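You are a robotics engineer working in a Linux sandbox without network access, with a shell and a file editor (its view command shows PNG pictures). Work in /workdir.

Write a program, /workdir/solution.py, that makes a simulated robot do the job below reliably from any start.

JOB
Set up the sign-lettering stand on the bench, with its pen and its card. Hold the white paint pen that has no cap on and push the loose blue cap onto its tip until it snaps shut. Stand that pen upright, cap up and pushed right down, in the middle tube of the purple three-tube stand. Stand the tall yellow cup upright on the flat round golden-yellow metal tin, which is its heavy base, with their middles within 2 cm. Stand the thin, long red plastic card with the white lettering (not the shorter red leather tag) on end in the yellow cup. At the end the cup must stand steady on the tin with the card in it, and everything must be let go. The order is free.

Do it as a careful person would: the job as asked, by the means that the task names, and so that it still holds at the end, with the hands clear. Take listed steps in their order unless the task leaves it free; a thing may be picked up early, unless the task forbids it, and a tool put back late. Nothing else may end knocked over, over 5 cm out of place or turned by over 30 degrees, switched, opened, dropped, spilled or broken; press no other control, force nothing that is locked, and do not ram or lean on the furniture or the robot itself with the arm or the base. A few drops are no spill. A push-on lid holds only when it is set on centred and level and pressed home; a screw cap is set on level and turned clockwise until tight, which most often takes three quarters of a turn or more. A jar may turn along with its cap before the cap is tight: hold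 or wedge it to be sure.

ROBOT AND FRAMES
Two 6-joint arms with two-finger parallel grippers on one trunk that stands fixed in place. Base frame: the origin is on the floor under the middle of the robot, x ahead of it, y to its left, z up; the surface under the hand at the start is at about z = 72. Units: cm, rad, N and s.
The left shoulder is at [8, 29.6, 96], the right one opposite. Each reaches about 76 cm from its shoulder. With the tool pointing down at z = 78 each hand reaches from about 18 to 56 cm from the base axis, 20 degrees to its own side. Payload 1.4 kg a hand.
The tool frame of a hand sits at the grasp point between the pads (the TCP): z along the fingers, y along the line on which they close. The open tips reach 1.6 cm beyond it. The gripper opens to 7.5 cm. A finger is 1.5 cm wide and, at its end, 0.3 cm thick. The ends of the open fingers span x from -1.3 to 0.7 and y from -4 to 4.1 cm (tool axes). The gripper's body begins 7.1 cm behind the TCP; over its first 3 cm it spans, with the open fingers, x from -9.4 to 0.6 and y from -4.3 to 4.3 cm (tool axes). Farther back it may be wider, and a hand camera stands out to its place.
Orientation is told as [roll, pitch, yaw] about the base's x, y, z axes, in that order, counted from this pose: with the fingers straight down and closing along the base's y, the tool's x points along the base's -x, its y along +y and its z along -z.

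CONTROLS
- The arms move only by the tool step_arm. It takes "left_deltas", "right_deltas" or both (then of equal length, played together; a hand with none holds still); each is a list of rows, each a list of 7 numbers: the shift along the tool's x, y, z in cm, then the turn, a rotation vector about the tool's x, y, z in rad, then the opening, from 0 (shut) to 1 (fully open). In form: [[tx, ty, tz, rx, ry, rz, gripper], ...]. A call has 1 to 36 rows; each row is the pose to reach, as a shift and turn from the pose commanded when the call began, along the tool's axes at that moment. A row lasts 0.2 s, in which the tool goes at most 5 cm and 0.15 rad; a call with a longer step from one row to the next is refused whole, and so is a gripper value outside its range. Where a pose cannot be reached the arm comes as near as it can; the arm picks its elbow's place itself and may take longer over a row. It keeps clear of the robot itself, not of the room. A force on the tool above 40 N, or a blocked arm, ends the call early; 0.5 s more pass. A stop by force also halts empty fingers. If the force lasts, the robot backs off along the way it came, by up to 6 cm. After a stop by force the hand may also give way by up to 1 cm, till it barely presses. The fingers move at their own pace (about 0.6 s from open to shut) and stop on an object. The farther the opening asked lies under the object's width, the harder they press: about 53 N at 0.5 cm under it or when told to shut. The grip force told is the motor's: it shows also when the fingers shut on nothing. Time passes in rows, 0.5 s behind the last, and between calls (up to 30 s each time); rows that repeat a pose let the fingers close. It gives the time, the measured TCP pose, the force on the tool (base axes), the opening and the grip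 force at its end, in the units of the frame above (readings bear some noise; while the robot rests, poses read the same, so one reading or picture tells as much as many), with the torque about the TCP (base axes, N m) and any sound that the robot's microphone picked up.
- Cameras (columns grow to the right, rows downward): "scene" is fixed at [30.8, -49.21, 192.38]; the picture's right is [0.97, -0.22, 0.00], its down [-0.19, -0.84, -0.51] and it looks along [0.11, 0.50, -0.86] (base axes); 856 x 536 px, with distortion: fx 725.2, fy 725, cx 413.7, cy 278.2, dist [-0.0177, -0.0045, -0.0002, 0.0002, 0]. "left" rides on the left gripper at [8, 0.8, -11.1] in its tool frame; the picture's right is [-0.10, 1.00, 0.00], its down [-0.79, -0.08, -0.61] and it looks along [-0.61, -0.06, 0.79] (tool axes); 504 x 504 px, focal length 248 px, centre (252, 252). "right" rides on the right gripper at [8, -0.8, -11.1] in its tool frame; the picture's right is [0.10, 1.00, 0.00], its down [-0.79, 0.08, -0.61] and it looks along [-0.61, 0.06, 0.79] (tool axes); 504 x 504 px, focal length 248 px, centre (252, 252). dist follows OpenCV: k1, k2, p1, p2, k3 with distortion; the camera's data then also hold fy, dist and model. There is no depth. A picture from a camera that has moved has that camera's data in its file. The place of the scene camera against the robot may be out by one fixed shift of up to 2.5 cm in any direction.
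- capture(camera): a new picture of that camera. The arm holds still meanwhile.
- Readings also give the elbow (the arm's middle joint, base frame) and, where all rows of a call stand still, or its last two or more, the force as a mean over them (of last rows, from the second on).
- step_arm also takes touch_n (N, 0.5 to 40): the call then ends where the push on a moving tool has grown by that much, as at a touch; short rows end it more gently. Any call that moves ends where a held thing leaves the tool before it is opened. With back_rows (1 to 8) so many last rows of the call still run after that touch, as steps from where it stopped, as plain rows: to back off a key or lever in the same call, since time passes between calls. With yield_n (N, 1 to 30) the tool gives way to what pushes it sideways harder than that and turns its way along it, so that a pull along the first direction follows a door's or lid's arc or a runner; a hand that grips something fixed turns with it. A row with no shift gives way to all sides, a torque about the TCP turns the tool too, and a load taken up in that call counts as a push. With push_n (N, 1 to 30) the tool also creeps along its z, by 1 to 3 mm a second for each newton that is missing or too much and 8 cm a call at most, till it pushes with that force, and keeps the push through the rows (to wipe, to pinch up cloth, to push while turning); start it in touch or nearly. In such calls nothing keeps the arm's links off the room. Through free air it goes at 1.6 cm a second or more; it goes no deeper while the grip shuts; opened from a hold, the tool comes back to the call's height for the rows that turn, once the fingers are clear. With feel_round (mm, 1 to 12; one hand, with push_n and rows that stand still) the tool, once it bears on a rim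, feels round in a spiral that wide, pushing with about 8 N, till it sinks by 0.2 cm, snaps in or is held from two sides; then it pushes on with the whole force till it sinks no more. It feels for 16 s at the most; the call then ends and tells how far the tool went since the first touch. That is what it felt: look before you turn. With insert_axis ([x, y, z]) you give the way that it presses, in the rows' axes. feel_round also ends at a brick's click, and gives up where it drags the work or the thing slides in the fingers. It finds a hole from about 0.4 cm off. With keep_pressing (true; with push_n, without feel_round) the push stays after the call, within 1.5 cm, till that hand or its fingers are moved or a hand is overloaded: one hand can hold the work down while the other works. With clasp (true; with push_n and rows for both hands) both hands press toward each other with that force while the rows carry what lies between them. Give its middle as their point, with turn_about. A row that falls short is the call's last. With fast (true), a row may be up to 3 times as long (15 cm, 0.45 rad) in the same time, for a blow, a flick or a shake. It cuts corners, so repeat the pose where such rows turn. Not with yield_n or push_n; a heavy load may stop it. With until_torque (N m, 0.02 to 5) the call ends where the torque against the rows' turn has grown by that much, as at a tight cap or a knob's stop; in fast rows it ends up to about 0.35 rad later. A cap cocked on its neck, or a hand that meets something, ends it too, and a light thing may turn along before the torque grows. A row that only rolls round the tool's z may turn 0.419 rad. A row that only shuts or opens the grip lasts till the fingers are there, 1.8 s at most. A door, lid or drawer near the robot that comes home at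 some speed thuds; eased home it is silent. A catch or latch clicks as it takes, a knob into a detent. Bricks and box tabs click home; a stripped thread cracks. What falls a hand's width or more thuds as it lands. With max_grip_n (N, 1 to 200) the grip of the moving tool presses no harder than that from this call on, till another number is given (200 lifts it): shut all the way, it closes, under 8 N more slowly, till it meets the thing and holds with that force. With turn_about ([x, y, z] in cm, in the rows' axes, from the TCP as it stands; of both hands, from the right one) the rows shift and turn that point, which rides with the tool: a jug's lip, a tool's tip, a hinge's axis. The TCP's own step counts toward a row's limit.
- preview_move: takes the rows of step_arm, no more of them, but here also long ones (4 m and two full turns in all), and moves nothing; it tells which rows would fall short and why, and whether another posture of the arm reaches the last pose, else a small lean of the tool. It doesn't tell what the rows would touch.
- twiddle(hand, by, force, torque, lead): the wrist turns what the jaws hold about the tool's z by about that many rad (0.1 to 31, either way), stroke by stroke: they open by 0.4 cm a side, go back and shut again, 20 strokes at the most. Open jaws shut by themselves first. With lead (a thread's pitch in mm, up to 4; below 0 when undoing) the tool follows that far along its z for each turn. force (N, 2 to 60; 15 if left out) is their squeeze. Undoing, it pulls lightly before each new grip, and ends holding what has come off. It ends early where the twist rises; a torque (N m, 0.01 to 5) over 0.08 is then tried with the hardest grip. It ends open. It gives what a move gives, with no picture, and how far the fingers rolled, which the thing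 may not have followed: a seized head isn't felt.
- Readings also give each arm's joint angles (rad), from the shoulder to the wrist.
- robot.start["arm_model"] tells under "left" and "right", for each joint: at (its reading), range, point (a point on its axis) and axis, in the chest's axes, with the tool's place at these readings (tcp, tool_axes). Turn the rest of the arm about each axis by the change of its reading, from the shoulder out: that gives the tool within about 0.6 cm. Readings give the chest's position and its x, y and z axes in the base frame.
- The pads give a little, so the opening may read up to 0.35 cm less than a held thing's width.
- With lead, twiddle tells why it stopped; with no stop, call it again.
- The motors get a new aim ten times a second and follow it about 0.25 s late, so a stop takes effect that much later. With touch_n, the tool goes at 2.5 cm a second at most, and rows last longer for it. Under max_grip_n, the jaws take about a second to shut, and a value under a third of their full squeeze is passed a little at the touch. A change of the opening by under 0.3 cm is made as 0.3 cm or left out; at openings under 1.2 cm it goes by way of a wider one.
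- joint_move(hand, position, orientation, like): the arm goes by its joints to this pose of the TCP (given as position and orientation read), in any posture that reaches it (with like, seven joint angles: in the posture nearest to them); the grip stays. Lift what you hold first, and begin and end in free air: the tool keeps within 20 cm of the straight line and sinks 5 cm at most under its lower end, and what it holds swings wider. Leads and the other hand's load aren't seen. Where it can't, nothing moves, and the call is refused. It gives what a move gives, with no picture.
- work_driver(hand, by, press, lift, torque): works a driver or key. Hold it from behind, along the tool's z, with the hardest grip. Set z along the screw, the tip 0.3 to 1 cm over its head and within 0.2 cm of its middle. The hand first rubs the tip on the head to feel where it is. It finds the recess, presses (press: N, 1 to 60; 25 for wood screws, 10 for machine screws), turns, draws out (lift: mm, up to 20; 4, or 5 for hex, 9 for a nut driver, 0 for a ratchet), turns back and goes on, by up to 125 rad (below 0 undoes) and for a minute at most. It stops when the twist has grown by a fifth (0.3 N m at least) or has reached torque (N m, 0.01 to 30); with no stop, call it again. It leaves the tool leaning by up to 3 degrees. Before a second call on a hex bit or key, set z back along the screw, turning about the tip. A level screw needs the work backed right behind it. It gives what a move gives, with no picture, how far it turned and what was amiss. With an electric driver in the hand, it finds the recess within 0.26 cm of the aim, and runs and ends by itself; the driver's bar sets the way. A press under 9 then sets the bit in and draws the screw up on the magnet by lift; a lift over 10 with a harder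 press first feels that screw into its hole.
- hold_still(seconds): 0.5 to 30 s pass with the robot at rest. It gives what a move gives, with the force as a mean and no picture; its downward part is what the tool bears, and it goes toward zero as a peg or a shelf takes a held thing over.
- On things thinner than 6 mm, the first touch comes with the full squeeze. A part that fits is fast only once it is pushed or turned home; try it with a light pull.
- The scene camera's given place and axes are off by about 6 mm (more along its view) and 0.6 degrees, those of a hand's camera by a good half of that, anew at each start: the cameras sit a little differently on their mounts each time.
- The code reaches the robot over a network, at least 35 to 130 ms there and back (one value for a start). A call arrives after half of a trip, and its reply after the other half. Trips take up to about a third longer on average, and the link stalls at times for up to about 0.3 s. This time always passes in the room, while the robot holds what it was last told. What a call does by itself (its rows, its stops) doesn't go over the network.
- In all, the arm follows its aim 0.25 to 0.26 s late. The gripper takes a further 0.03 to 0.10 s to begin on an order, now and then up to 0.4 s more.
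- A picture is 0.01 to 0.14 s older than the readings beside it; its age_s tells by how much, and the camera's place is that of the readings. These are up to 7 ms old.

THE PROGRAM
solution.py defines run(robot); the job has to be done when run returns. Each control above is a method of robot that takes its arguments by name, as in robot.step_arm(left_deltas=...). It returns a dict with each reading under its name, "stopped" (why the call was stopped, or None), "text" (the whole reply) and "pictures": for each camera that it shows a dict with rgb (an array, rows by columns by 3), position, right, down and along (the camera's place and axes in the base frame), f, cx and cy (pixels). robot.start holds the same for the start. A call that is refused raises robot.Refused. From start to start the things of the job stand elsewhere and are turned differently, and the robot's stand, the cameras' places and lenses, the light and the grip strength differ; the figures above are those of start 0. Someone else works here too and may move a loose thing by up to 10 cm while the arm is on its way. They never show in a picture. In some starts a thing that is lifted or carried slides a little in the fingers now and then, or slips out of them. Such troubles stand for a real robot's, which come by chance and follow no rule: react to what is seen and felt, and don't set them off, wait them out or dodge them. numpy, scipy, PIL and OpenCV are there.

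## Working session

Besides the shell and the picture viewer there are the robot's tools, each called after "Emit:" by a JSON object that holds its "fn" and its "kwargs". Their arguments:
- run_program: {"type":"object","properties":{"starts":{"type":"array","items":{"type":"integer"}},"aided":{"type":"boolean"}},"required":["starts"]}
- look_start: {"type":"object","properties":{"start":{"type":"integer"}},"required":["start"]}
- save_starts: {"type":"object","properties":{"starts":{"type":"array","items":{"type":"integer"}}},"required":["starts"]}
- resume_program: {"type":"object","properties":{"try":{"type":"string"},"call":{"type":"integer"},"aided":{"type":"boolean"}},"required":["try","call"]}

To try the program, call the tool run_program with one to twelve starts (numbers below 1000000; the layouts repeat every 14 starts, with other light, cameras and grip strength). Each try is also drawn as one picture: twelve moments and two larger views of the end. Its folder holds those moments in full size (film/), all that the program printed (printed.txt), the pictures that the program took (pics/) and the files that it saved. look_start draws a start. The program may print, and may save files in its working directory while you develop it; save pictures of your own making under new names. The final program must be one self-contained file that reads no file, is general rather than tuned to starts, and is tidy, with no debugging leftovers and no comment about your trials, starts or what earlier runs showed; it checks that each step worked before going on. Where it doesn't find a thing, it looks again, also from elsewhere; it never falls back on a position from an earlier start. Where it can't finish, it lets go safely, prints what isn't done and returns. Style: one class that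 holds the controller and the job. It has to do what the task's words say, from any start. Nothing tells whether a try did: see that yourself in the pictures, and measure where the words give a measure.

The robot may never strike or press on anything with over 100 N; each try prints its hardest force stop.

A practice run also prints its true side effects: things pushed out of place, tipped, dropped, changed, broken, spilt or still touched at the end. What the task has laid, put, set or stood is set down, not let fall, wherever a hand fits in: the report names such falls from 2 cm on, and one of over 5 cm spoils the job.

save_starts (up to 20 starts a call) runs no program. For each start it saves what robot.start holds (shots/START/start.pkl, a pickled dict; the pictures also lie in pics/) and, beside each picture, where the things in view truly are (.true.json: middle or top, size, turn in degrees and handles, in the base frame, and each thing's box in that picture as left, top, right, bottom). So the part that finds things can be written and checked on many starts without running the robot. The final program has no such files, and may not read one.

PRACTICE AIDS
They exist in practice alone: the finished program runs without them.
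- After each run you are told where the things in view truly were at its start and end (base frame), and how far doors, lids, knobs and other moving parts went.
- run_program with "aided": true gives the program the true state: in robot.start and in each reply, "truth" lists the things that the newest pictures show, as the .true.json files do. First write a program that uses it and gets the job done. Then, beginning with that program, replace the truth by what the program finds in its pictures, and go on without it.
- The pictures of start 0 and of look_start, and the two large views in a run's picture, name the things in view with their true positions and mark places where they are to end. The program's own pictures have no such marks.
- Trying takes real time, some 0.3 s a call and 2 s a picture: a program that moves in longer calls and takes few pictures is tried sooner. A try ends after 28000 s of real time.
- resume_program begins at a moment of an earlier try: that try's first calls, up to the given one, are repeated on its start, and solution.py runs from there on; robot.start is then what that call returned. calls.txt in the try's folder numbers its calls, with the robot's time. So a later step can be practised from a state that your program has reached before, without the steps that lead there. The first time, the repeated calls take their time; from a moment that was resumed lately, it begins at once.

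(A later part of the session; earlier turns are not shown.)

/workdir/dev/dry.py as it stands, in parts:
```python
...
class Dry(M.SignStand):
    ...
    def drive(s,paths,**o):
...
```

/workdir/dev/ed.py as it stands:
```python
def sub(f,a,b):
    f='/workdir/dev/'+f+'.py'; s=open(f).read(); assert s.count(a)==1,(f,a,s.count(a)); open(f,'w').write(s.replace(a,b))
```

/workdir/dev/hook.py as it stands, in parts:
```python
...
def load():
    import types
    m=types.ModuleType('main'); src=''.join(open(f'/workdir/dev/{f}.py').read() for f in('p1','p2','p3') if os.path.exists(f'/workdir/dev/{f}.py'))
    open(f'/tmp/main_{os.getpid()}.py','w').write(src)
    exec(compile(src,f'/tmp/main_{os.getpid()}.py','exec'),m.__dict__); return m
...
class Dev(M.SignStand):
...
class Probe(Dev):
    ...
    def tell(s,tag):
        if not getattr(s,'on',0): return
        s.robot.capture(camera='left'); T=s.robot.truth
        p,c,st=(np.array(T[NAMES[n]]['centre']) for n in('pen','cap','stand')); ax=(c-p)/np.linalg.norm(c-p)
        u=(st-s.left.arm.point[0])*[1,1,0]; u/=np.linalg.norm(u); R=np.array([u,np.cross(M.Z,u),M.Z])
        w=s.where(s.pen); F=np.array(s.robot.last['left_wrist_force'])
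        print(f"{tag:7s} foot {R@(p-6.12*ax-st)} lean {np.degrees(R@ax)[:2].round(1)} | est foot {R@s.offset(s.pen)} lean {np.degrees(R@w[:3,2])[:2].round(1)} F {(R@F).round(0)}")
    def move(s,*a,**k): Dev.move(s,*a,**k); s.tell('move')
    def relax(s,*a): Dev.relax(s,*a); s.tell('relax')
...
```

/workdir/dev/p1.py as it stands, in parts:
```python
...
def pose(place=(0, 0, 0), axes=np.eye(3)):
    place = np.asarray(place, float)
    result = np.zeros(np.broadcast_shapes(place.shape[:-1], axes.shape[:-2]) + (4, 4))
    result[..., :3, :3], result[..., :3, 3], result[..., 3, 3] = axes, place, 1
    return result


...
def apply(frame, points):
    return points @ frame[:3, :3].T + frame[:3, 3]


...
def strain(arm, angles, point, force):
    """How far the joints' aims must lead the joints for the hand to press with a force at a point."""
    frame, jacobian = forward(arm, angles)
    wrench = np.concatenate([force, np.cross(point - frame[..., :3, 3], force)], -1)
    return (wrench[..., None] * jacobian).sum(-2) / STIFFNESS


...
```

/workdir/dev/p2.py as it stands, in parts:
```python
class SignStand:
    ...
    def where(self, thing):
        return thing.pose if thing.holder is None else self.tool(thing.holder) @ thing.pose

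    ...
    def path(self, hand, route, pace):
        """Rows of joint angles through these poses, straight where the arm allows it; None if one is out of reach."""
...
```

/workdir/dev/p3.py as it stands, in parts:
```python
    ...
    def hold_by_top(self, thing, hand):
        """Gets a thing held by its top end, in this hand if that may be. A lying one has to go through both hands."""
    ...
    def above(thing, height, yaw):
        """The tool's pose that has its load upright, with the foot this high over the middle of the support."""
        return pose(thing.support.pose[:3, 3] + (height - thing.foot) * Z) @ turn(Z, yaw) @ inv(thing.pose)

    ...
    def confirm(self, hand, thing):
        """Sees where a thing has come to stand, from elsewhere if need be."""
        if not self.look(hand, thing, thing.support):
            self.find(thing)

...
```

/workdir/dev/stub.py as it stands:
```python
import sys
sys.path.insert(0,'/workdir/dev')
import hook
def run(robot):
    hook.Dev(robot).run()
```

Emit:
{"fn": "run_program", "kwargs": {"starts": [4009,4000,4010,4008], "aided": true}}

```text
start 4009: the program ran to its end; ended at 171 s after 114 calls; force stops 0; side effects: none; picture: runs/025_start4009/film.png
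truly, at the start (base frame, cm): paint pen middle [50.1, -9.9, 72.8], turned 91.0 degrees; paint pen stand middle well top [54.0, 10.0, 72.8], turned 0.0 degrees; pen cup middle [53.1, 32.0, 76.5], turned -138.0 degrees; wax tin middle [49.8, -1.3, 73.0], turned 98.0 degrees; colour swatch middle [37.4, 13.6, 72.2], turned -18.0 degrees; pen tub top [53.1, 32.0, 72.4], turned -138.0 degrees; paint pen stand middle [54.0, 10.0, 74.4], turned 0.0 degrees; paint pen cap middle [48.0, -28.0, 74.0], turned 0.0 degrees; printed vase middle [65.1, 27.1, 76.5], turned 20.0 degrees; paint pot cap middle [67.5, 12.5, 77.2], turned -92.0 degrees; game turret middle [54.0, 50.0, 74.8], turned -95.0 degrees; printed vase middle [65.2, 38.0, 76.5], turned 0.0 degrees; printed mount middle [61.0, 1.5, 72.9], turned -88.0 degrees; paint pot middle [67.5, 12.5, 74.7], turned -92.0 degrees; badge back middle [61.2, -40.0, 72.3], turned -88.0 degrees; game turret middle [48.0, 56.0, 74.8], turned -88.0 degrees
truly, at the end (base frame, cm): paint pen middle [54.3, 9.9, 78.9], turned 101.0 degrees; paint pen stand middle well top [54.0, 10.0, 72.8], turned 0.0 degrees; pen cup middle [53.1, 32.0, 76.5], turned -138.0 degrees; wax tin middle [49.8, -1.3, 73.0], turned 98.0 degrees; colour swatch middle [37.4, 13.6, 72.2], turned -18.0 degrees; pen tub top [53.1, 32.0, 72.4], turned -138.0 degrees; paint pen cap middle [54.3, 9.9, 84.3], turned 52.0 degrees; paint pen stand middle [54.0, 10.0, 74.4], turned 0.0 degrees; ball bearing middle [60.5, -28.5, 72.3], turned -92.0 degrees; idler wheel middle [61.2, -20.0, 72.9], turned -88.0 degrees; printed vase middle [65.1, 27.1, 76.5], turned 20.0 degrees; game turret middle [54.0, 50.0, 74.8], turned -95.0 degrees; badge back middle [61.2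, -40.0, 72.3], turned -88.0 degrees; printed vase middle [65.2, 38.0, 76.5], turned 0.0 degrees; ball bearing middle [64.5, -30.0, 72.3], turned -88.0 degrees; game turret middle [48.0, 56.0, 74.8], turned -88.0 degrees
truly, parts that move: bench scale tare button slides from 0 (shut) to 3 (open) mm: -0 at the start, -0 to -0 on the way, -0 at the end; insert press power switch turns from 0 (shut) to 24 (open) degrees: -0 at the start, -0 to -0 on the way, -0 at the end
move    foot [ 0.04 -0.09  2.98] lean [0. 0.] | est foot [0.09 0.08 2.94] lean [-0.1 -0.1] F [-1. -1.  1.]
move    foot [-0.29 -0.12  0.98] lean [1.  0.4] | est foot [-0.14  0.04  0.97] lean [0.2 0. ] F [0. 0. 1.]
move    foot [ 0.35 -0.07 -1.62] lean [0. 0.] | est foot [ 0.47  0.01 -1.65] lean [-0.8 -0.1] F [ 3. -1.  6.]
relax   foot [ 0.22 -0.02 -1.52] lean [0. 0.] | est foot [ 0.4   0.03 -1.57] lean [-0.6 -0.2] F [-8. -0. -1.]
grip    foot [ 0.32  0.02 -1.62] lean [0. 0.] | est foot [ 0.   0.  -1.6] lean [-0. -0.] F [0. 0. 0.]
move    foot [ 0.32  0.02 -1.62] lean [0. 0.] | est foot [ 0.   0.  -1.6] lean [-0. -0.] F [ 4.  1. -0.]
end     foot [ 0.32  0.02 -1.62] lean [0. 0.] | est foot [-0.11 -0.02 -1.52] lean [2.1 0. ] F [ 4.  1. -0.]
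The sign-lettering stand is set up.

start 4000: the program ran to its end; ended at 182 s after 119 calls; force stops 0; side effects: none; picture: runs/025_start4000/film.png
truly, at the start (base frame, cm): paint pen middle [50.1, -4.9, 72.8], turned 91.0 degrees; paint pen stand middle well top [54.0, 15.0, 72.8], turned 0.0 degrees; pen cup middle [54.7, 37.6, 76.5], turned 121.0 degrees; wax tin middle [51.7, 2.9, 73.0], turned 72.0 degrees; colour swatch middle [40.6, 22.1, 72.2], turned 153.0 degrees; wheeled stand middle [10.5, 304.0, 33.7], turned 0.0 degrees; paint pen stand middle [54.0, 15.0, 74.4], turned 0.0 degrees; paint pen cap middle [48.0, -23.0, 74.0], turned 0.0 degrees; printed vase middle [65.1, 32.1, 76.5], turned 20.0 degrees; badge front middle [61.2, -43.5, 72.3], turned -88.0 degrees; badge back middle [61.2, -35.0, 72.3], turned -88.0 degrees; paint pot cap middle [67.5, 17.5, 77.2], turned -92.0 degrees; leather key tag middle [63.0, -53.0, 72.2], turned -88.0 degrees; printed vase middle [65.2, 43.0, 76.5], turned 0.0 degrees; paint pot middle [67.5, 17.5, 74.7], turned -92.0 degrees; printed mount middle [61.0, 6.5, 72.9], turned -88.0 degrees
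truly, at the end (base frame, cm): paint pen middle [54.3, 14.9, 78.9], turned 99.0 degrees; paint pen stand middle well top [54.0, 15.0, 72.8], turned 0.0 degrees; pen cup middle [54.7, 37.6, 76.5], turned 121.0 degrees; wax tin middle [51.7, 2.9, 73.0], turned 72.0 degrees; colour swatch middle [40.6, 22.1, 72.2], turned 153.0 degrees; wheeled stand middle [10.5, 304.0, 33.7], turned 0.0 degrees; paint pen cap middle [54.3, 14.9, 84.3], turned 48.0 degrees; paint pen stand middle [54.0, 15.0, 74.4], turned 0.0 degrees; ball bearing middle [60.5, -23.5, 72.3], turned -92.0 degrees; idler wheel middle [61.2, -15.0, 72.9], turned -88.0 degrees; badge back middle [61.2, -35.0, 72.3], turned -88.0 degrees; printed vase middle [65.1, 32.1, 76.5], turned 20.0 degrees; ball bearing middle [64.5, -25.0, 72.3], turned -88.0 degrees; paint pot cap middle [67.5, 17.5, 77.2], turned -92.0 degrees; badge front middle [61.2, -43.5, 72.3], turned -88.0 degrees; printed mount middle [61.0, 6.5, 72.9], turned -88.0 degrees
truly, parts that move: bench scale tare button slides from 0 (shut) to 3 (open) mm: -0 at the start, -0 to -0 on the way, -0 at the end; insert press power switch turns from 0 (shut) to 24 (open) degrees: -0 at the start, -0 to -0 on the way, -0 at the end
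move    foot [-0.03  0.11  2.98] lean [ 0.3 -1. ] | est foot [-0.01  0.08  2.98] lean [-0.  0.] F [ 4. -0. -1.]
move    foot [-0.1  -0.03  0.98] lean [0. 0.] | est foot [-0.22  0.06  0.95] lean [ 0.2 -0.1] F [-1. -1.  1.]
move    foot [ 0.32 -0.01 -1.62] lean [0. 0.] | est foot [ 0.41  0.03 -1.67] lean [-0.6 -0.1] F [ 3. -1.  7.]
relax   foot [ 0.32 -0.01 -1.62] lean [0. 0.] | est foot [ 0.42  0.08 -1.57] lean [-0.8 -0.1] F [-2.  0.  1.]
grip    foot [ 0.32 -0.01 -1.62] lean [0. 0.] | est foot [ 0.   0.  -1.6] lean [0. 0.] F [ 1. -0.  0.]
move    foot [ 0.32 -0.01 -1.62] lean [0. 0.] | est foot [ 0.   0.  -1.6] lean [0. 0.] F [ 6. -0.  0.]
end     foot [ 0.32 -0.01 -1.62] lean [0. 0.] | est foot [-0.05  0.03 -1.5 ] lean [ 1.7 -0. ] F [ 6. -0.  0.]
The sign-lettering stand is set up.

start 4010: the program ran to its end; ended at 176 s after 120 calls; force stops 0; side effects: none; picture: runs/025_start4010/film.png
truly, at the start (base frame, cm): paint pen middle [55.1, -4.9, 72.8], turned 91.0 degrees; paint pen stand middle well top [59.0, 15.0, 72.8], turned 0.0 degrees; pen cup middle [58.6, 28.3, 76.5], turned -162.0 degrees; wax tin middle [53.0, 4.6, 73.0], turned -16.0 degrees; colour swatch middle [45.5, 21.5, 72.2], turned -70.0 degrees; pen tub top [58.6, 28.3, 72.4], turned -162.0 degrees; paint pen cap middle [53.0, -23.0, 74.0], turned 0.0 degrees; paint pen stand middle [59.0, 15.0, 74.4], turned 0.0 degrees; badge front middle [66.2, -43.5, 72.3], turned -88.0 degrees; badge back middle [66.2, -35.0, 72.3], turned -88.0 degrees; leather key tag middle [68.0, -53.0, 72.2], turned -88.0 degrees; printed vase middle [70.1, 32.1, 76.5], turned 20.0 degrees; game turret middle [59.0, 55.0, 74.8], turned -95.0 degrees; printed vase middle [70.2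, 43.0, 76.5], turned 0.0 degrees; paint pot cap middle [72.5, 17.5, 77.2], turned -92.0 degrees; badge front middle [73.0, -42.0, 72.3], turned -95.0 degrees
truly, at the end (base frame, cm): paint pen middle [59.3, 14.9, 78.9], turned 107.0 degrees; paint pen stand middle well top [59.0, 15.0, 72.8], turned 0.0 degrees; pen cup middle [58.6, 28.3, 76.5], turned -162.0 degrees; wax tin middle [53.0, 4.6, 73.0], turned -16.0 degrees; colour swatch middle [45.5, 21.5, 72.2], turned -70.0 degrees; pen tub top [58.6, 28.3, 72.4], turned -162.0 degrees; paint pen cap middle [59.3, 14.9, 84.3], turned -22.0 degrees; paint pen stand middle [59.0, 15.0, 74.4], turned 0.0 degrees; ball bearing middle [65.5, -23.5, 72.3], turned -92.0 degrees; idler wheel middle [66.2, -15.0, 72.9], turned -88.0 degrees; badge back middle [66.2, -35.0, 72.3], turned -88.0 degrees; printed vase middle [70.1, 32.1, 76.5], turned 20.0 degrees; ball bearing middle [69.5, -25.0, 72.3], turned -88.0 degrees; game turret middle [59.0, 55.0, 74.8], turned -95.0 degrees; paint pot cap middle [72.5, 17.5, 77.2], turned -92.0 degrees; badge front middle [66.2, -43.5, 72.3], turned -88.0 degrees
truly, parts that move: bench scale tare button slides from 0 (shut) to 3 (open) mm: -0 at the start, -0 to -0 on the way, -0 at the end; insert press power switch turns from 0 (shut) to 24 (open) degrees: -0 at the start, -0 to -0 on the way, -0 at the end
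move    foot [ 0.03 -0.1   2.88] lean [0. 0.] | est foot [0.06 0.01 2.95] lean [-0. -0.] F [ 2.  1. -1.]
move    foot [-0.1  -0.03  0.98] lean [0. 0.] | est foot [-0.13  0.2   1.  ] lean [ 0.2 -0.2] F [1. 0. 2.]
move    foot [ 0.32 -0.01 -1.62] lean [0. 0.] | est foot [ 0.41 -0.04 -1.62] lean [-0.6 -0.2] F [ 4. -0.  6.]
relax   foot [ 0.42  0.02 -1.62] lean [-1.  -0.3] | est foot [ 0.37  0.04 -1.51] lean [-0.6 -0.2] F [-0. -0.  0.]
grip    foot [ 0.32 -0.01 -1.62] lean [0. 0.] | est foot [ 0.   0.  -1.6] lean [ 0. -0.] F [0. 0. 0.]
move    foot [ 0.32 -0.01 -1.62] lean [0. 0.] | est foot [ 0.   0.  -1.6] lean [ 0. -0.] F [6. 0. 0.]
end     foot [ 0.32 -0.01 -1.62] lean [0. 0.] | est foot [-0.08  0.   -1.49] lean [ 2.3 -0.2] F [6. 0. 0.]
The sign-lettering stand is set up.

start 4008: the program ran to its end; ended at 176 s after 119 calls; force stops 0; side effects: none; picture: runs/025_start4008/film.png
truly, at the start (base frame, cm): paint pen middle [45.1, -14.9, 72.8], turned 91.0 degrees; paint pen stand middle well top [49.0, 5.0, 72.8], turned 0.0 degrees; pen cup middle [44.7, 31.1, 76.5], turned 170.0 degrees; wax tin middle [39.8, -5.8, 73.0], turned 32.0 degrees; colour swatch middle [50.9, 15.9, 72.2], turned -42.0 degrees; pen tub top [44.7, 31.1, 72.4], turned 170.0 degrees; wheeled stand middle [5.5, 294.0, 33.7], turned 0.0 degrees; paint pen stand middle [49.0, 5.0, 74.4], turned 0.0 degrees; printed vase middle [60.1, 22.1, 76.5], turned 20.0 degrees; paint pot cap middle [62.5, 7.5, 77.2], turned -92.0 degrees; printed vase middle [60.2, 33.0, 76.5], turned 0.0 degrees; paint pot middle [62.5, 7.5, 74.7], turned -92.0 degrees; printed mount middle [56.0, -3.5, 72.9], turned -88.0 degrees; game turret middle [49.0, 45.0, 74.8], turned -95.0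 degrees; paint pen cap middle [43.0, -33.0, 74.0], turned 0.0 degrees; bench scale tare button middle [67.6, 20.3, 75.6], slid to -0.0 (shut 0.0, open 0.3)
truly, at the end (base frame, cm): paint pen middle [49.3, 4.9, 78.9], turned 92.0 degrees; paint pen stand middle well top [49.0, 5.0, 72.8], turned 0.0 degrees; pen cup middle [44.7, 31.1, 76.5], turned 170.0 degrees; wax tin middle [39.8, -5.8, 73.0], turned 32.0 degrees; colour swatch middle [50.9, 15.9, 72.2], turned -42.0 degrees; wheeled stand middle [5.5, 294.0, 33.7], turned 0.0 degrees; paint pen cap middle [49.3, 4.9, 84.3], turned 3.0 degrees; game turret middle [49.0, 45.0, 74.8], turned -95.0 degrees; idler wheel middle [56.2, -25.0, 72.9], turned -88.0 degrees; ball bearing middle [55.5, -33.5, 72.3], turned -92.0 degrees; printed vase middle [60.1, 22.1, 76.5], turned 20.0 degrees; game turret middle [43.0, 51.0, 74.8], turned -88.0 degrees; printed vase middle [60.2, 33.0, 76.5], turned 0.0 degrees; paint pen stand middle [49.0, 5.0, 74.4], turned 0.0 degrees; brass insert middle [55.5, -10.5, 72.6], turned -92.0 degrees; ball bearing middle [59.5, -35.0, 72.3], turned -88.0 degrees
truly, parts that move: bench scale tare button slides from 0 (shut) to 3 (open) mm: -0 at the start, -0 to -0 on the way, -0 at the end; bench scale power switch turns from 0 (shut) to 24 (open) degrees: -0 at the start, -0 to -0 on the way, -0 at the end
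move    foot [-0.36  0.02  2.68] lean [0. 0.] | est foot [-0.4   0.11  2.6 ] lean [ 0.5 -0.1] F [ 1. -0.  0.]
move    foot [ 0.05 -0.09  2.98] lean [0. 0.] | est foot [ 0.05 -0.04  3.  ] lean [-0.  0.] F [ 4. -0.  1.]
move    foot [-0.09 -0.05  0.98] lean [0. 0.] | est foot [-0.12  0.    0.92] lean [0.1 0.1] F [0. 0. 2.]
move    foot [ 0.27  0.16 -1.62] lean [-0.9 -0.5] | est foot [ 0.32  0.02 -1.69] lean [-0.7 -0.1] F [ 3. -0.  8.]
relax   foot [ 0.27  0.16 -1.62] lean [-0.9 -0.5] | est foot [ 0.3   0.07 -1.57] lean [-0.7 -0.2] F [1. 0. 1.]
grip    foot [ 0.31  0.06 -1.62] lean [0. 0.] | est foot [ 0.   0.  -1.6] lean [-0. -0.] F [-0. -0. -0.]
move    foot [ 0.31  0.06 -1.62] lean [0. 0.] | est foot [ 0.   0.  -1.6] lean [-0. -0.] F [ 3. -1. -1.]
end     foot [ 0.31  0.06 -1.62] lean [0. 0.] | est foot [-0.03  0.08 -1.5 ] lean [1.6 0.1] F [ 3. -1. -1.]
The sign-lettering stand is set up.
```

```bash
cd /workdir; cat > solution.py <<'E'
import numpy as np
def run(robot):
    T={t['name']:t for t in robot.capture(camera='left')['truth']}
    print({k:T[k]['centre'] for k in('paint pen','paint pen cap','paint pen stand') if k in T})
    print([l for l in robot.start['text'].split('\n') if l.startswith('left') or not l.startswith(('right','chest','truth'))])
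E
```

```text
(no output)
```

Emit:
{"fn": "resume_program", "kwargs": {"try": "024_start4009", "call": 153, "aided": true}}

```text
start 4009: the program ran to its end; ended at 212 s after 1 calls; force stops 0; side effects: paint pen blue/cap is still touched; picture: runs/026_start4009/film.png
truly, at the start (base frame, cm): paint pen middle [50.1, -9.9, 72.8], turned 91.0 degrees; paint pen stand middle well top [54.0, 10.0, 72.8], turned 0.0 degrees; pen cup middle [53.1, 32.0, 76.5], turned -138.0 degrees; wax tin middle [49.8, -1.3, 73.0], turned 98.0 degrees; colour swatch middle [37.4, 13.6, 72.2], turned -18.0 degrees; pen tub top [53.1, 32.0, 72.4], turned -138.0 degrees; paint pen stand middle [54.0, 10.0, 74.4], turned 0.0 degrees; paint pen cap middle [48.0, -28.0, 74.0], turned 0.0 degrees; printed vase middle [65.1, 27.1, 76.5], turned 20.0 degrees; paint pot cap middle [67.5, 12.5, 77.2], turned -92.0 degrees; game turret middle [54.0, 50.0, 74.8], turned -95.0 degrees; printed vase middle [65.2, 38.0, 76.5], turned 0.0 degrees; printed mount middle [61.0, 1.5, 72.9], turned -88.0 degrees; paint pot middle [67.5, 12.5, 74.7], turned -92.0 degrees; badge back middle [61.2, -40.0, 72.3], turned -88.0 degrees; game turret middle [48.0, 56.0, 74.8], turned -88.0 degrees
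truly, at the end (base frame, cm): paint pen middle [54.4, 9.9, 78.9], turned 92.0 degrees; paint pen stand middle well top [54.1, 10.0, 72.8], turned 0.0 degrees; pen cup middle [53.1, 32.0, 76.5], turned -138.0 degrees; wax tin middle [49.8, -1.3, 73.0], turned 98.0 degrees; colour swatch middle [37.4, 13.6, 72.2], turned -18.0 degrees; pen tub top [53.1, 32.0, 72.4], turned -138.0 degrees; paint pen cap middle [54.4, 9.9, 84.3], turned 119.0 degrees; paint pen stand middle [54.1, 10.0, 74.4], turned 0.0 degrees; paint pot cap middle [67.5, 12.5, 77.2], turned -92.0 degrees; printed mount middle [61.0, 1.5, 72.9], turned -88.0 degrees; paint pot middle [67.5, 12.5, 74.7], turned -92.0 degrees; printed mount middle [67.0, 2.0, 72.9], turned -95.0 degrees; paint pot cap middle [72.5, 9.5, 77.2], turned -88.0 degrees; paint pot cap middle [73.0, 15.0, 77.2], turned -95.0 degrees; brass insert middle [60.5, -5.5, 72.6], turned -92.0 degrees; paint pot middle [72.5, 9.5, 74.7], turned -88.0 degrees
truly, parts that move: bench scale tare button slides from 0 (shut) to 3 (open) mm: -0 at the start, -0 to -0 on the way, -0 at the end; insert press power switch turns from 0 (shut) to 24 (open) degrees: -0 at the start, -0 to -0 on the way, -0 at the end
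{'paint pen': [54.4, 9.9, 78.9], 'paint pen cap': [54.4, 9.9, 84.3], 'paint pen stand': [54.1, 10.0, 74.4]}
['t: 212.4', 'left_position: [54.21, 10.14, 84.84]', 'left_orientation: [0.007, -0.523, -0.451]', 'left_wrist_force: [2.7, 0.2, 5.3]', 'left_ft_torque: [0.13, 0.19, -0.01]', 'left_width: 1.6', 'left_finger_force: 58.2', 'left_joint angles: [0.387, 0.744, 0.0, 1.374, 0.501, 1.546, -0.054]', 'left_elbow: [24.41, 22.51, 115.4]', "left joints allow a turn about the tool's z of: [1.92, -2.094]"]
```

Emit:
{"fn": "resume_program", "kwargs": {"try": "024_start4009", "call": 155, "aided": true}}

```text
start 4009: the program ran to its end; ended at 215 s after 1 calls; force stops 0; side effects: none; picture: runs/027_start4009/film.png
truly, at the start (base frame, cm): paint pen middle [50.1, -9.9, 72.8], turned 91.0 degrees; paint pen stand middle well top [54.0, 10.0, 72.8], turned 0.0 degrees; pen cup middle [53.1, 32.0, 76.5], turned -138.0 degrees; wax tin middle [49.8, -1.3, 73.0], turned 98.0 degrees; colour swatch middle [37.4, 13.6, 72.2], turned -18.0 degrees; pen tub top [53.1, 32.0, 72.4], turned -138.0 degrees; paint pen stand middle [54.0, 10.0, 74.4], turned 0.0 degrees; paint pen cap middle [48.0, -28.0, 74.0], turned 0.0 degrees; printed vase middle [65.1, 27.1, 76.5], turned 20.0 degrees; paint pot cap middle [67.5, 12.5, 77.2], turned -92.0 degrees; game turret middle [54.0, 50.0, 74.8], turned -95.0 degrees; printed vase middle [65.2, 38.0, 76.5], turned 0.0 degrees; printed mount middle [61.0, 1.5, 72.9], turned -88.0 degrees; paint pot middle [67.5, 12.5, 74.7], turned -92.0 degrees; badge back middle [61.2, -40.0, 72.3], turned -88.0 degrees; game turret middle [48.0, 56.0, 74.8], turned -88.0 degrees
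truly, at the end (base frame, cm): paint pen middle [53.5, 10.3, 79.0], turned 91.0 degrees; paint pen stand middle well top [54.1, 10.0, 72.8], turned 0.0 degrees; pen cup middle [53.1, 32.0, 76.5], turned -138.0 degrees; wax tin middle [49.8, -1.3, 73.0], turned 98.0 degrees; colour swatch middle [37.4, 13.6, 72.2], turned -18.0 degrees; pen tub top [53.1, 32.0, 72.4], turned -138.0 degrees; paint pen cap middle [52.7, 10.7, 84.3], turned 117.0 degrees; paint pen stand middle [54.1, 10.0, 74.4], turned 0.0 degrees; paint pot cap middle [67.5, 12.5, 77.2], turned -92.0 degrees; printed mount middle [61.0, 1.5, 72.9], turned -88.0 degrees; paint pot middle [67.5, 12.5, 74.7], turned -92.0 degrees; printed mount middle [67.0, 2.0, 72.9], turned -95.0 degrees; paint pot cap middle [72.5, 9.5, 77.2], turned -88.0 degrees; paint pot cap middle [73.0, 15.0, 77.2], turned -95.0 degrees; brass insert middle [60.5, -5.5, 72.6], turned -92.0 degrees; paint pot middle [72.5, 9.5, 74.7], turned -88.0 degrees
{'paint pen': [53.5, 10.3, 79.0], 'paint pen cap': [52.7, 10.7, 84.3], 'paint pen stand': [54.1, 10.0, 74.4]}
['t: 214.9', 'left_position: [54.26, 10.23, 84.93]', 'left_orientation: [0.007, -0.523, -0.449]', 'left_wrist_force: [-1.8, 1.8, -1.2]', 'left_mean force: [-2.57, 0.95, -0.2]', 'left_ft_torque: [0.01, 0.0, 0.03]', 'left_width: 3.2', 'left_finger_force: 0.0', 'left_joint angles: [0.386, 0.744, 0.0, 1.37, 0.506, 1.546, -0.054]', 'left_elbow: [24.42, 22.5, 115.4]', "left joints allow a turn about the tool's z of: [1.92, -2.094]"]
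```

```bash
cd /workdir; cat > /tmp/e.py <<'E'
import sys; sys.path.insert(0,'/workdir/dev')
from ed import sub
sub('p3','''    def put(self, thing, sink):
        """Stands a held thing on its support, aiming so much lower than the seat. Returns the hand that did it."""''',
'''    def push_down(self, hand, force):
        """Presses the load straight down on what it stands on."""
        foot = apply(self.where(hand.load), hand.load.foot * Z)
        aim = hand.aim + strain(hand.arm, hand.angles, foot, -force * Z)
        self.drive([(hand, [*np.linspace(hand.aim, aim, 7)[1:], aim])])

    def put(self, thing, sink, push=0):
        """Stands a held thing on its support, aiming so much lower than the seat, and pushes it down with so many
        newtons. Returns the hand that did it."""''')
sub('p3','''        self.move(hand, self.above(thing, support.seat - sink, yaw), pace=0.5)
''','''        self.move(hand, self.above(thing, support.seat - sink, yaw), pace=0.5)
        if push:
            self.push_down(hand, push)
''')
sub('p3','''        self.hold_by_top(self.pen, self.left)
        self.confirm(self.put(self.pen, sink=1.2), self.pen)
''','''        """The pen is set a second time if it has come to lean on the tube's rim."""
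        for _ in range(2):
            self.hold_by_top(self.pen, self.left)
            self.confirm(self.put(self.pen, sink=0.1, push=6), self.pen)
            if self.pen.pose[2, 2] > np.cos(MOST_LEAN):
                return
''')
sub('p1','''MOST_ATTEMPTS =''','''MOST_LEAN = np.radians(6.5)  # of the pen in its tube
MOST_ATTEMPTS =''')
sub('hook',"    def relax(s,*a): Dev.relax(s,*a); s.tell('relax')","    def push_down(s,*a): Dev.push_down(s,*a); s.tell('push')\n    def relax(s,*a): Dev.relax(s,*a); s.tell('relax')")
E
python3 /tmp/e.py; sed 's/hook.Dev/hook.Probe/' dev/stub.py > solution.py; export OMP_NUM_THREADS=1 OPENBLAS_NUM_THREADS=1; python3 dev/dry.py '[0,8,10]'
```

```text
0/0  ok t285 cpu4 p1 l1 []  
8/0  ok t278 cpu3 p1 l1 []  
10/0  ok t282 cpu4 p1 l1 []  
```

Emit:
{"fn": "run_program", "kwargs": {"starts": [4009,4010,4008], "aided": true}}

```text
start 4009: the program ran to its end; ended at 205 s after 148 calls; force stops 0; side effects: none; picture: runs/028_start4009/film.png
truly, at the start (base frame, cm): paint pen middle [50.1, -9.9, 72.8], turned 91.0 degrees; paint pen stand middle well top [54.0, 10.0, 72.8], turned 0.0 degrees; pen cup middle [53.1, 32.0, 76.5], turned -138.0 degrees; wax tin middle [49.8, -1.3, 73.0], turned 98.0 degrees; colour swatch middle [37.4, 13.6, 72.2], turned -18.0 degrees; pen tub top [53.1, 32.0, 72.4], turned -138.0 degrees; paint pen stand middle [54.0, 10.0, 74.4], turned 0.0 degrees; paint pen cap middle [48.0, -28.0, 74.0], turned 0.0 degrees; printed vase middle [65.1, 27.1, 76.5], turned 20.0 degrees; paint pot cap middle [67.5, 12.5, 77.2], turned -92.0 degrees; game turret middle [54.0, 50.0, 74.8], turned -95.0 degrees; printed vase middle [65.2, 38.0, 76.5], turned 0.0 degrees; printed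 mount middle [61.0, 1.5, 72.9], turned -88.0 degrees; paint pot middle [67.5, 12.5, 74.7], turned -92.0 degrees; badge back middle [61.2, -40.0, 72.3], turned -88.0 degrees; game turret middle [48.0, 56.0, 74.8], turned -88.0 degrees
truly, at the end (base frame, cm): paint pen middle [53.9, 9.9, 78.9], turned 96.0 degrees; paint pen stand middle well top [54.0, 10.0, 72.8], turned 0.0 degrees; pen cup middle [53.1, 32.0, 76.5], turned -138.0 degrees; wax tin middle [52.7, -0.3, 73.0], turned 99.0 degrees; colour swatch middle [37.4, 13.6, 72.2], turned -18.0 degrees; pen tub top [53.1, 32.0, 72.4], turned -138.0 degrees; paint pen cap middle [53.9, 9.9, 84.3], turned 88.0 degrees; paint pen stand middle [54.0, 10.0, 74.4], turned 0.0 degrees; ball bearing middle [60.5, -28.5, 72.3], turned -92.0 degrees; idler wheel middle [61.2, -20.0, 72.9], turned -88.0 degrees; printed vase middle [65.1, 27.1, 76.5], turned 20.0 degrees; game turret middle [54.0, 50.0, 74.8], turned -95.0 degrees; badge back middle [61.2, -40.0, 72.3], turned -88.0 degrees; printed vase middle [65.2, 38.0, 76.5], turned 0.0 degrees; ball bearing middle [64.5, -30.0, 72.3], turned -88.0 degrees; game turret middle [48.0, 56.0, 74.8], turned -88.0 degrees
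truly, parts that move: bench scale tare button slides from 0 (shut) to 3 (open) mm: -0 at the start, -0 to -0 on the way, -0 at the end; insert press power switch turns from 0 (shut) to 24 (open) degrees: -0 at the start, -0 to -0 on the way, -0 at the end
move    foot [-0.09 -0.04  2.98] lean [0. 0.] | est foot [ 0.   -0.06  2.93] lean [-0. -0.] F [ 2.  1. -0.]
move    foot [ 0.04 -0.09  0.98] lean [0. 0.] | est foot [0.07 0.1  0.98] lean [-0.1  0. ] F [0. 0. 2.]
move    foot [-0.09 -0.04 -1.62] lean [0. 0.] | est foot [-0.06 -0.03 -1.59] lean [ 0.1 -0.1] F [0. 0. 2.]
push    foot [-0.16 -0.17 -1.62] lean [1.  0.4] | est foot [-0.14 -0.02 -1.72] lean [ 0.2 -0.2] F [1. 2. 8.]
relax   foot [ 0.04 -0.09 -1.62] lean [0. 0.] | est foot [ 0.    0.09 -1.56] lean [-0.  -0.2] F [-3. -0. -0.]
grip    foot [-0.05 -0.13 -1.62] lean [0. 0.] | est foot [ 0.   0.  -1.6] lean [ 0. -0.] F [ 1. -1. -0.]
move    foot [-0.05 -0.13 -1.62] lean [0. 0.] | est foot [ 0.   0.  -1.6] lean [ 0. -0.] F [10. -1. -0.]
end     foot [-0.05 -0.13 -1.62] lean [0. 0.] | est foot [-0.43 -0.06 -1.47] lean [ 1.9 -0.2] F [10. -1. -0.]
The sign-lettering stand is set up.

start 4010: the program ran to its end; ended at 186 s after 134 calls; force stops 0; side effects: none; picture: runs/028_start4010/film.png
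truly, at the start (base frame, cm): paint pen middle [55.1, -4.9, 72.8], turned 91.0 degrees; paint pen stand middle well top [59.0, 15.0, 72.8], turned 0.0 degrees; pen cup middle [58.6, 28.3, 76.5], turned -162.0 degrees; wax tin middle [53.0, 4.6, 73.0], turned -16.0 degrees; colour swatch middle [45.5, 21.5, 72.2], turned -70.0 degrees; pen tub top [58.6, 28.3, 72.4], turned -162.0 degrees; paint pen cap middle [53.0, -23.0, 74.0], turned 0.0 degrees; paint pen stand middle [59.0, 15.0, 74.4], turned 0.0 degrees; badge front middle [66.2, -43.5, 72.3], turned -88.0 degrees; badge back middle [66.2, -35.0, 72.3], turned -88.0 degrees; leather key tag middle [68.0, -53.0, 72.2], turned -88.0 degrees; printed vase middle [70.1, 32.1, 76.5], turned 20.0 degrees; game turret middle [59.0, 55.0, 74.8], turned -95.0 degrees; printed vase middle [70.2, 43.0, 76.5], turned 0.0 degrees; paint pot cap middle [72.5, 17.5, 77.2], turned -92.0 degrees; badge front middle [73.0, -42.0, 72.3], turned -95.0 degrees
truly, at the end (base frame, cm): paint pen middle [59.1, 15.0, 78.9], turned 110.0 degrees; paint pen stand middle well top [59.0, 15.0, 72.8], turned 0.0 degrees; pen cup middle [58.6, 28.3, 76.5], turned -162.0 degrees; wax tin middle [53.0, 4.6, 73.0], turned -16.0 degrees; colour swatch middle [45.5, 21.5, 72.2], turned -70.0 degrees; pen tub top [58.6, 28.3, 72.4], turned -162.0 degrees; paint pen cap middle [59.1, 15.0, 84.3], turned -21.0 degrees; paint pen stand middle [59.0, 15.0, 74.4], turned 0.0 degrees; ball bearing middle [65.5, -23.5, 72.3], turned -92.0 degrees; idler wheel middle [66.2, -15.0, 72.9], turned -88.0 degrees; badge back middle [66.2, -35.0, 72.3], turned -88.0 degrees; printed vase middle [70.1, 32.1, 76.5], turned 20.0 degrees; ball bearing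 middle [69.5, -25.0, 72.3], turned -88.0 degrees; game turret middle [59.0, 55.0, 74.8], turned -95.0 degrees; paint pot cap middle [72.5, 17.5, 77.2], turned -92.0 degrees; badge front middle [66.2, -43.5, 72.3], turned -88.0 degrees
truly, parts that move: bench scale tare button slides from 0 (shut) to 3 (open) mm: -0 at the start, -0 to -0 on the way, -0 at the end; insert press power switch turns from 0 (shut) to 24 (open) degrees: -0 at the start, -0 to -0 on the way, -0 at the end
move    foot [0.07 0.12 2.88] lean [0. 0.] | est foot [0.1  0.2  2.98] lean [-0.  -0.2] F [ 1. -0. -0.]
move    foot [-0.14  0.07  2.88] lean [1.  0.3] | est foot [-0.03  0.05  2.94] lean [0.1 0. ] F [-3. -1. -1.]
move    foot [0.1  0.03 0.88] lean [0. 0.] | est foot [ 0.02 -0.08  0.95] lean [-0.   0.1] F [-1.  0.  1.]
move    foot [ 0.1   0.03 -1.52] lean [0. 0.] | est foot [ 0.04  0.03 -1.52] lean [-0.1  0.1] F [ 0. -0.  2.]
push    foot [ 0.1   0.03 -1.62] lean [0. 0.] | est foot [-0.07  0.01 -1.74] lean [ 0.2 -0.1] F [-4.  0.  7.]
relax   foot [ 0.1   0.03 -1.62] lean [0. 0.] | est foot [ 0.01  0.02 -1.52] lean [-0.  -0.1] F [-6. -0.  1.]
grip    foot [ 0.1   0.03 -1.62] lean [0. 0.] | est foot [ 0.   0.  -1.6] lean [0. 0.] F [-7. -0. -1.]
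move    foot [ 0.1   0.03 -1.62] lean [0. 0.] | est foot [ 0.   0.  -1.6] lean [0. 0.] F [ 5.  0. -0.]
end     foot [ 0.1   0.03 -1.62] lean [0. 0.] | est foot [-0.21  0.02 -1.48] lean [ 1.6 -0.2] F [ 5.  0. -0.]
The sign-lettering stand is set up.

start 4008: the program ran to its end; ended at 188 s after 132 calls; force stops 0; side effects: none; picture: runs/028_start4008/film.png
truly, at the start (base frame, cm): paint pen middle [45.1, -14.9, 72.8], turned 91.0 degrees; paint pen stand middle well top [49.0, 5.0, 72.8], turned 0.0 degrees; pen cup middle [44.7, 31.1, 76.5], turned 170.0 degrees; wax tin middle [39.8, -5.8, 73.0], turned 32.0 degrees; colour swatch middle [50.9, 15.9, 72.2], turned -42.0 degrees; pen tub top [44.7, 31.1, 72.4], turned 170.0 degrees; wheeled stand middle [5.5, 294.0, 33.7], turned 0.0 degrees; paint pen stand middle [49.0, 5.0, 74.4], turned 0.0 degrees; printed vase middle [60.1, 22.1, 76.5], turned 20.0 degrees; paint pot cap middle [62.5, 7.5, 77.2], turned -92.0 degrees; printed vase middle [60.2, 33.0, 76.5], turned 0.0 degrees; paint pot middle [62.5, 7.5, 74.7], turned -92.0 degrees; printed mount middle [56.0, -3.5, 72.9], turned -88.0 degrees; game turret middle [49.0, 45.0, 74.8], turned -95.0 degrees; paint pen cap middle [43.0, -33.0, 74.0], turned 0.0 degrees; bench scale tare button middle [67.6, 20.3, 75.6], slid to -0.0 (shut 0.0, open 0.3)
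truly, at the end (base frame, cm): paint pen middle [48.9, 5.0, 78.9], turned 99.0 degrees; paint pen stand middle well top [49.0, 5.0, 72.8], turned 0.0 degrees; pen cup middle [44.7, 31.1, 76.5], turned 170.0 degrees; wax tin middle [39.8, -5.8, 73.0], turned 32.0 degrees; colour swatch middle [50.9, 15.9, 72.2], turned -42.0 degrees; wheeled stand middle [5.5, 294.0, 33.7], turned 0.0 degrees; paint pen cap middle [48.9, 5.0, 84.3], turned 62.0 degrees; game turret middle [49.0, 45.0, 74.8], turned -95.0 degrees; idler wheel middle [56.2, -25.0, 72.9], turned -88.0 degrees; ball bearing middle [55.5, -33.5, 72.3], turned -92.0 degrees; printed vase middle [60.1, 22.1, 76.5], turned 20.0 degrees; game turret middle [43.0, 51.0, 74.8], turned -88.0 degrees; printed vase middle [60.2, 33.0, 76.5], turned 0.0 degrees; paint pen stand middle [49.0, 5.0, 74.4], turned 0.0 degrees; brass insert middle [55.5, -10.5, 72.6], turned -92.0 degrees; ball bearing middle [59.5, -35.0, 72.3], turned -88.0 degrees
truly, parts that move: bench scale tare button slides from 0 (shut) to 3 (open) mm: -0 at the start, -0 to -0 on the way, -0 at the end; bench scale power switch turns from 0 (shut) to 24 (open) degrees: -0 at the start, -0 to -0 on the way, -0 at the end; insert press power switch turns from 0 (shut) to 24 (open) degrees: -0 at the start, -0 to -0 on the way, -0 at the end
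move    foot [ 0.05 -0.09  2.78] lean [0. 0.] | est foot [0.07 0.05 2.9 ] lean [-0.1 -0.1] F [ 1. -0. -1.]
move    foot [-0.04 -0.14  1.08] lean [0. 0.] | est foot [-0.13 -0.07  1.01] lean [0.1 0.3] F [-0.  0.  2.]
move    foot [-0.09 -0.05 -1.52] lean [0. 0.] | est foot [-0.17 -0.01 -1.54] lean [0.2 0. ] F [-1. -0.  2.]
push    foot [-0.09 -0.05 -1.62] lean [0. 0.] | est foot [-0.24 -0.15 -1.76] lean [0.3 0.1] F [-0. -1.  7.]
relax   foot [-0.09 -0.05 -1.62] lean [0. 0.] | est foot [-0.05 -0.07 -1.54] lean [-0.1 -0. ] F [ 6. -0.  2.]
grip    foot [-0.09 -0.05 -1.62] lean [0. 0.] | est foot [ 0.   0.  -1.6] lean [-0.  0.] F [2. 1. 1.]
move    foot [-0.09 -0.05 -1.62] lean [0. 0.] | est foot [ 0.   0.  -1.6] lean [-0.  0.] F [ 1. -0. -3.]
end     foot [-0.09 -0.05 -1.62] lean [0. 0.] | est foot [-0.39 -0.01 -1.54] lean [ 1.9 -0. ] F [ 1. -0. -3.]
The sign-lettering stand is set up.
```

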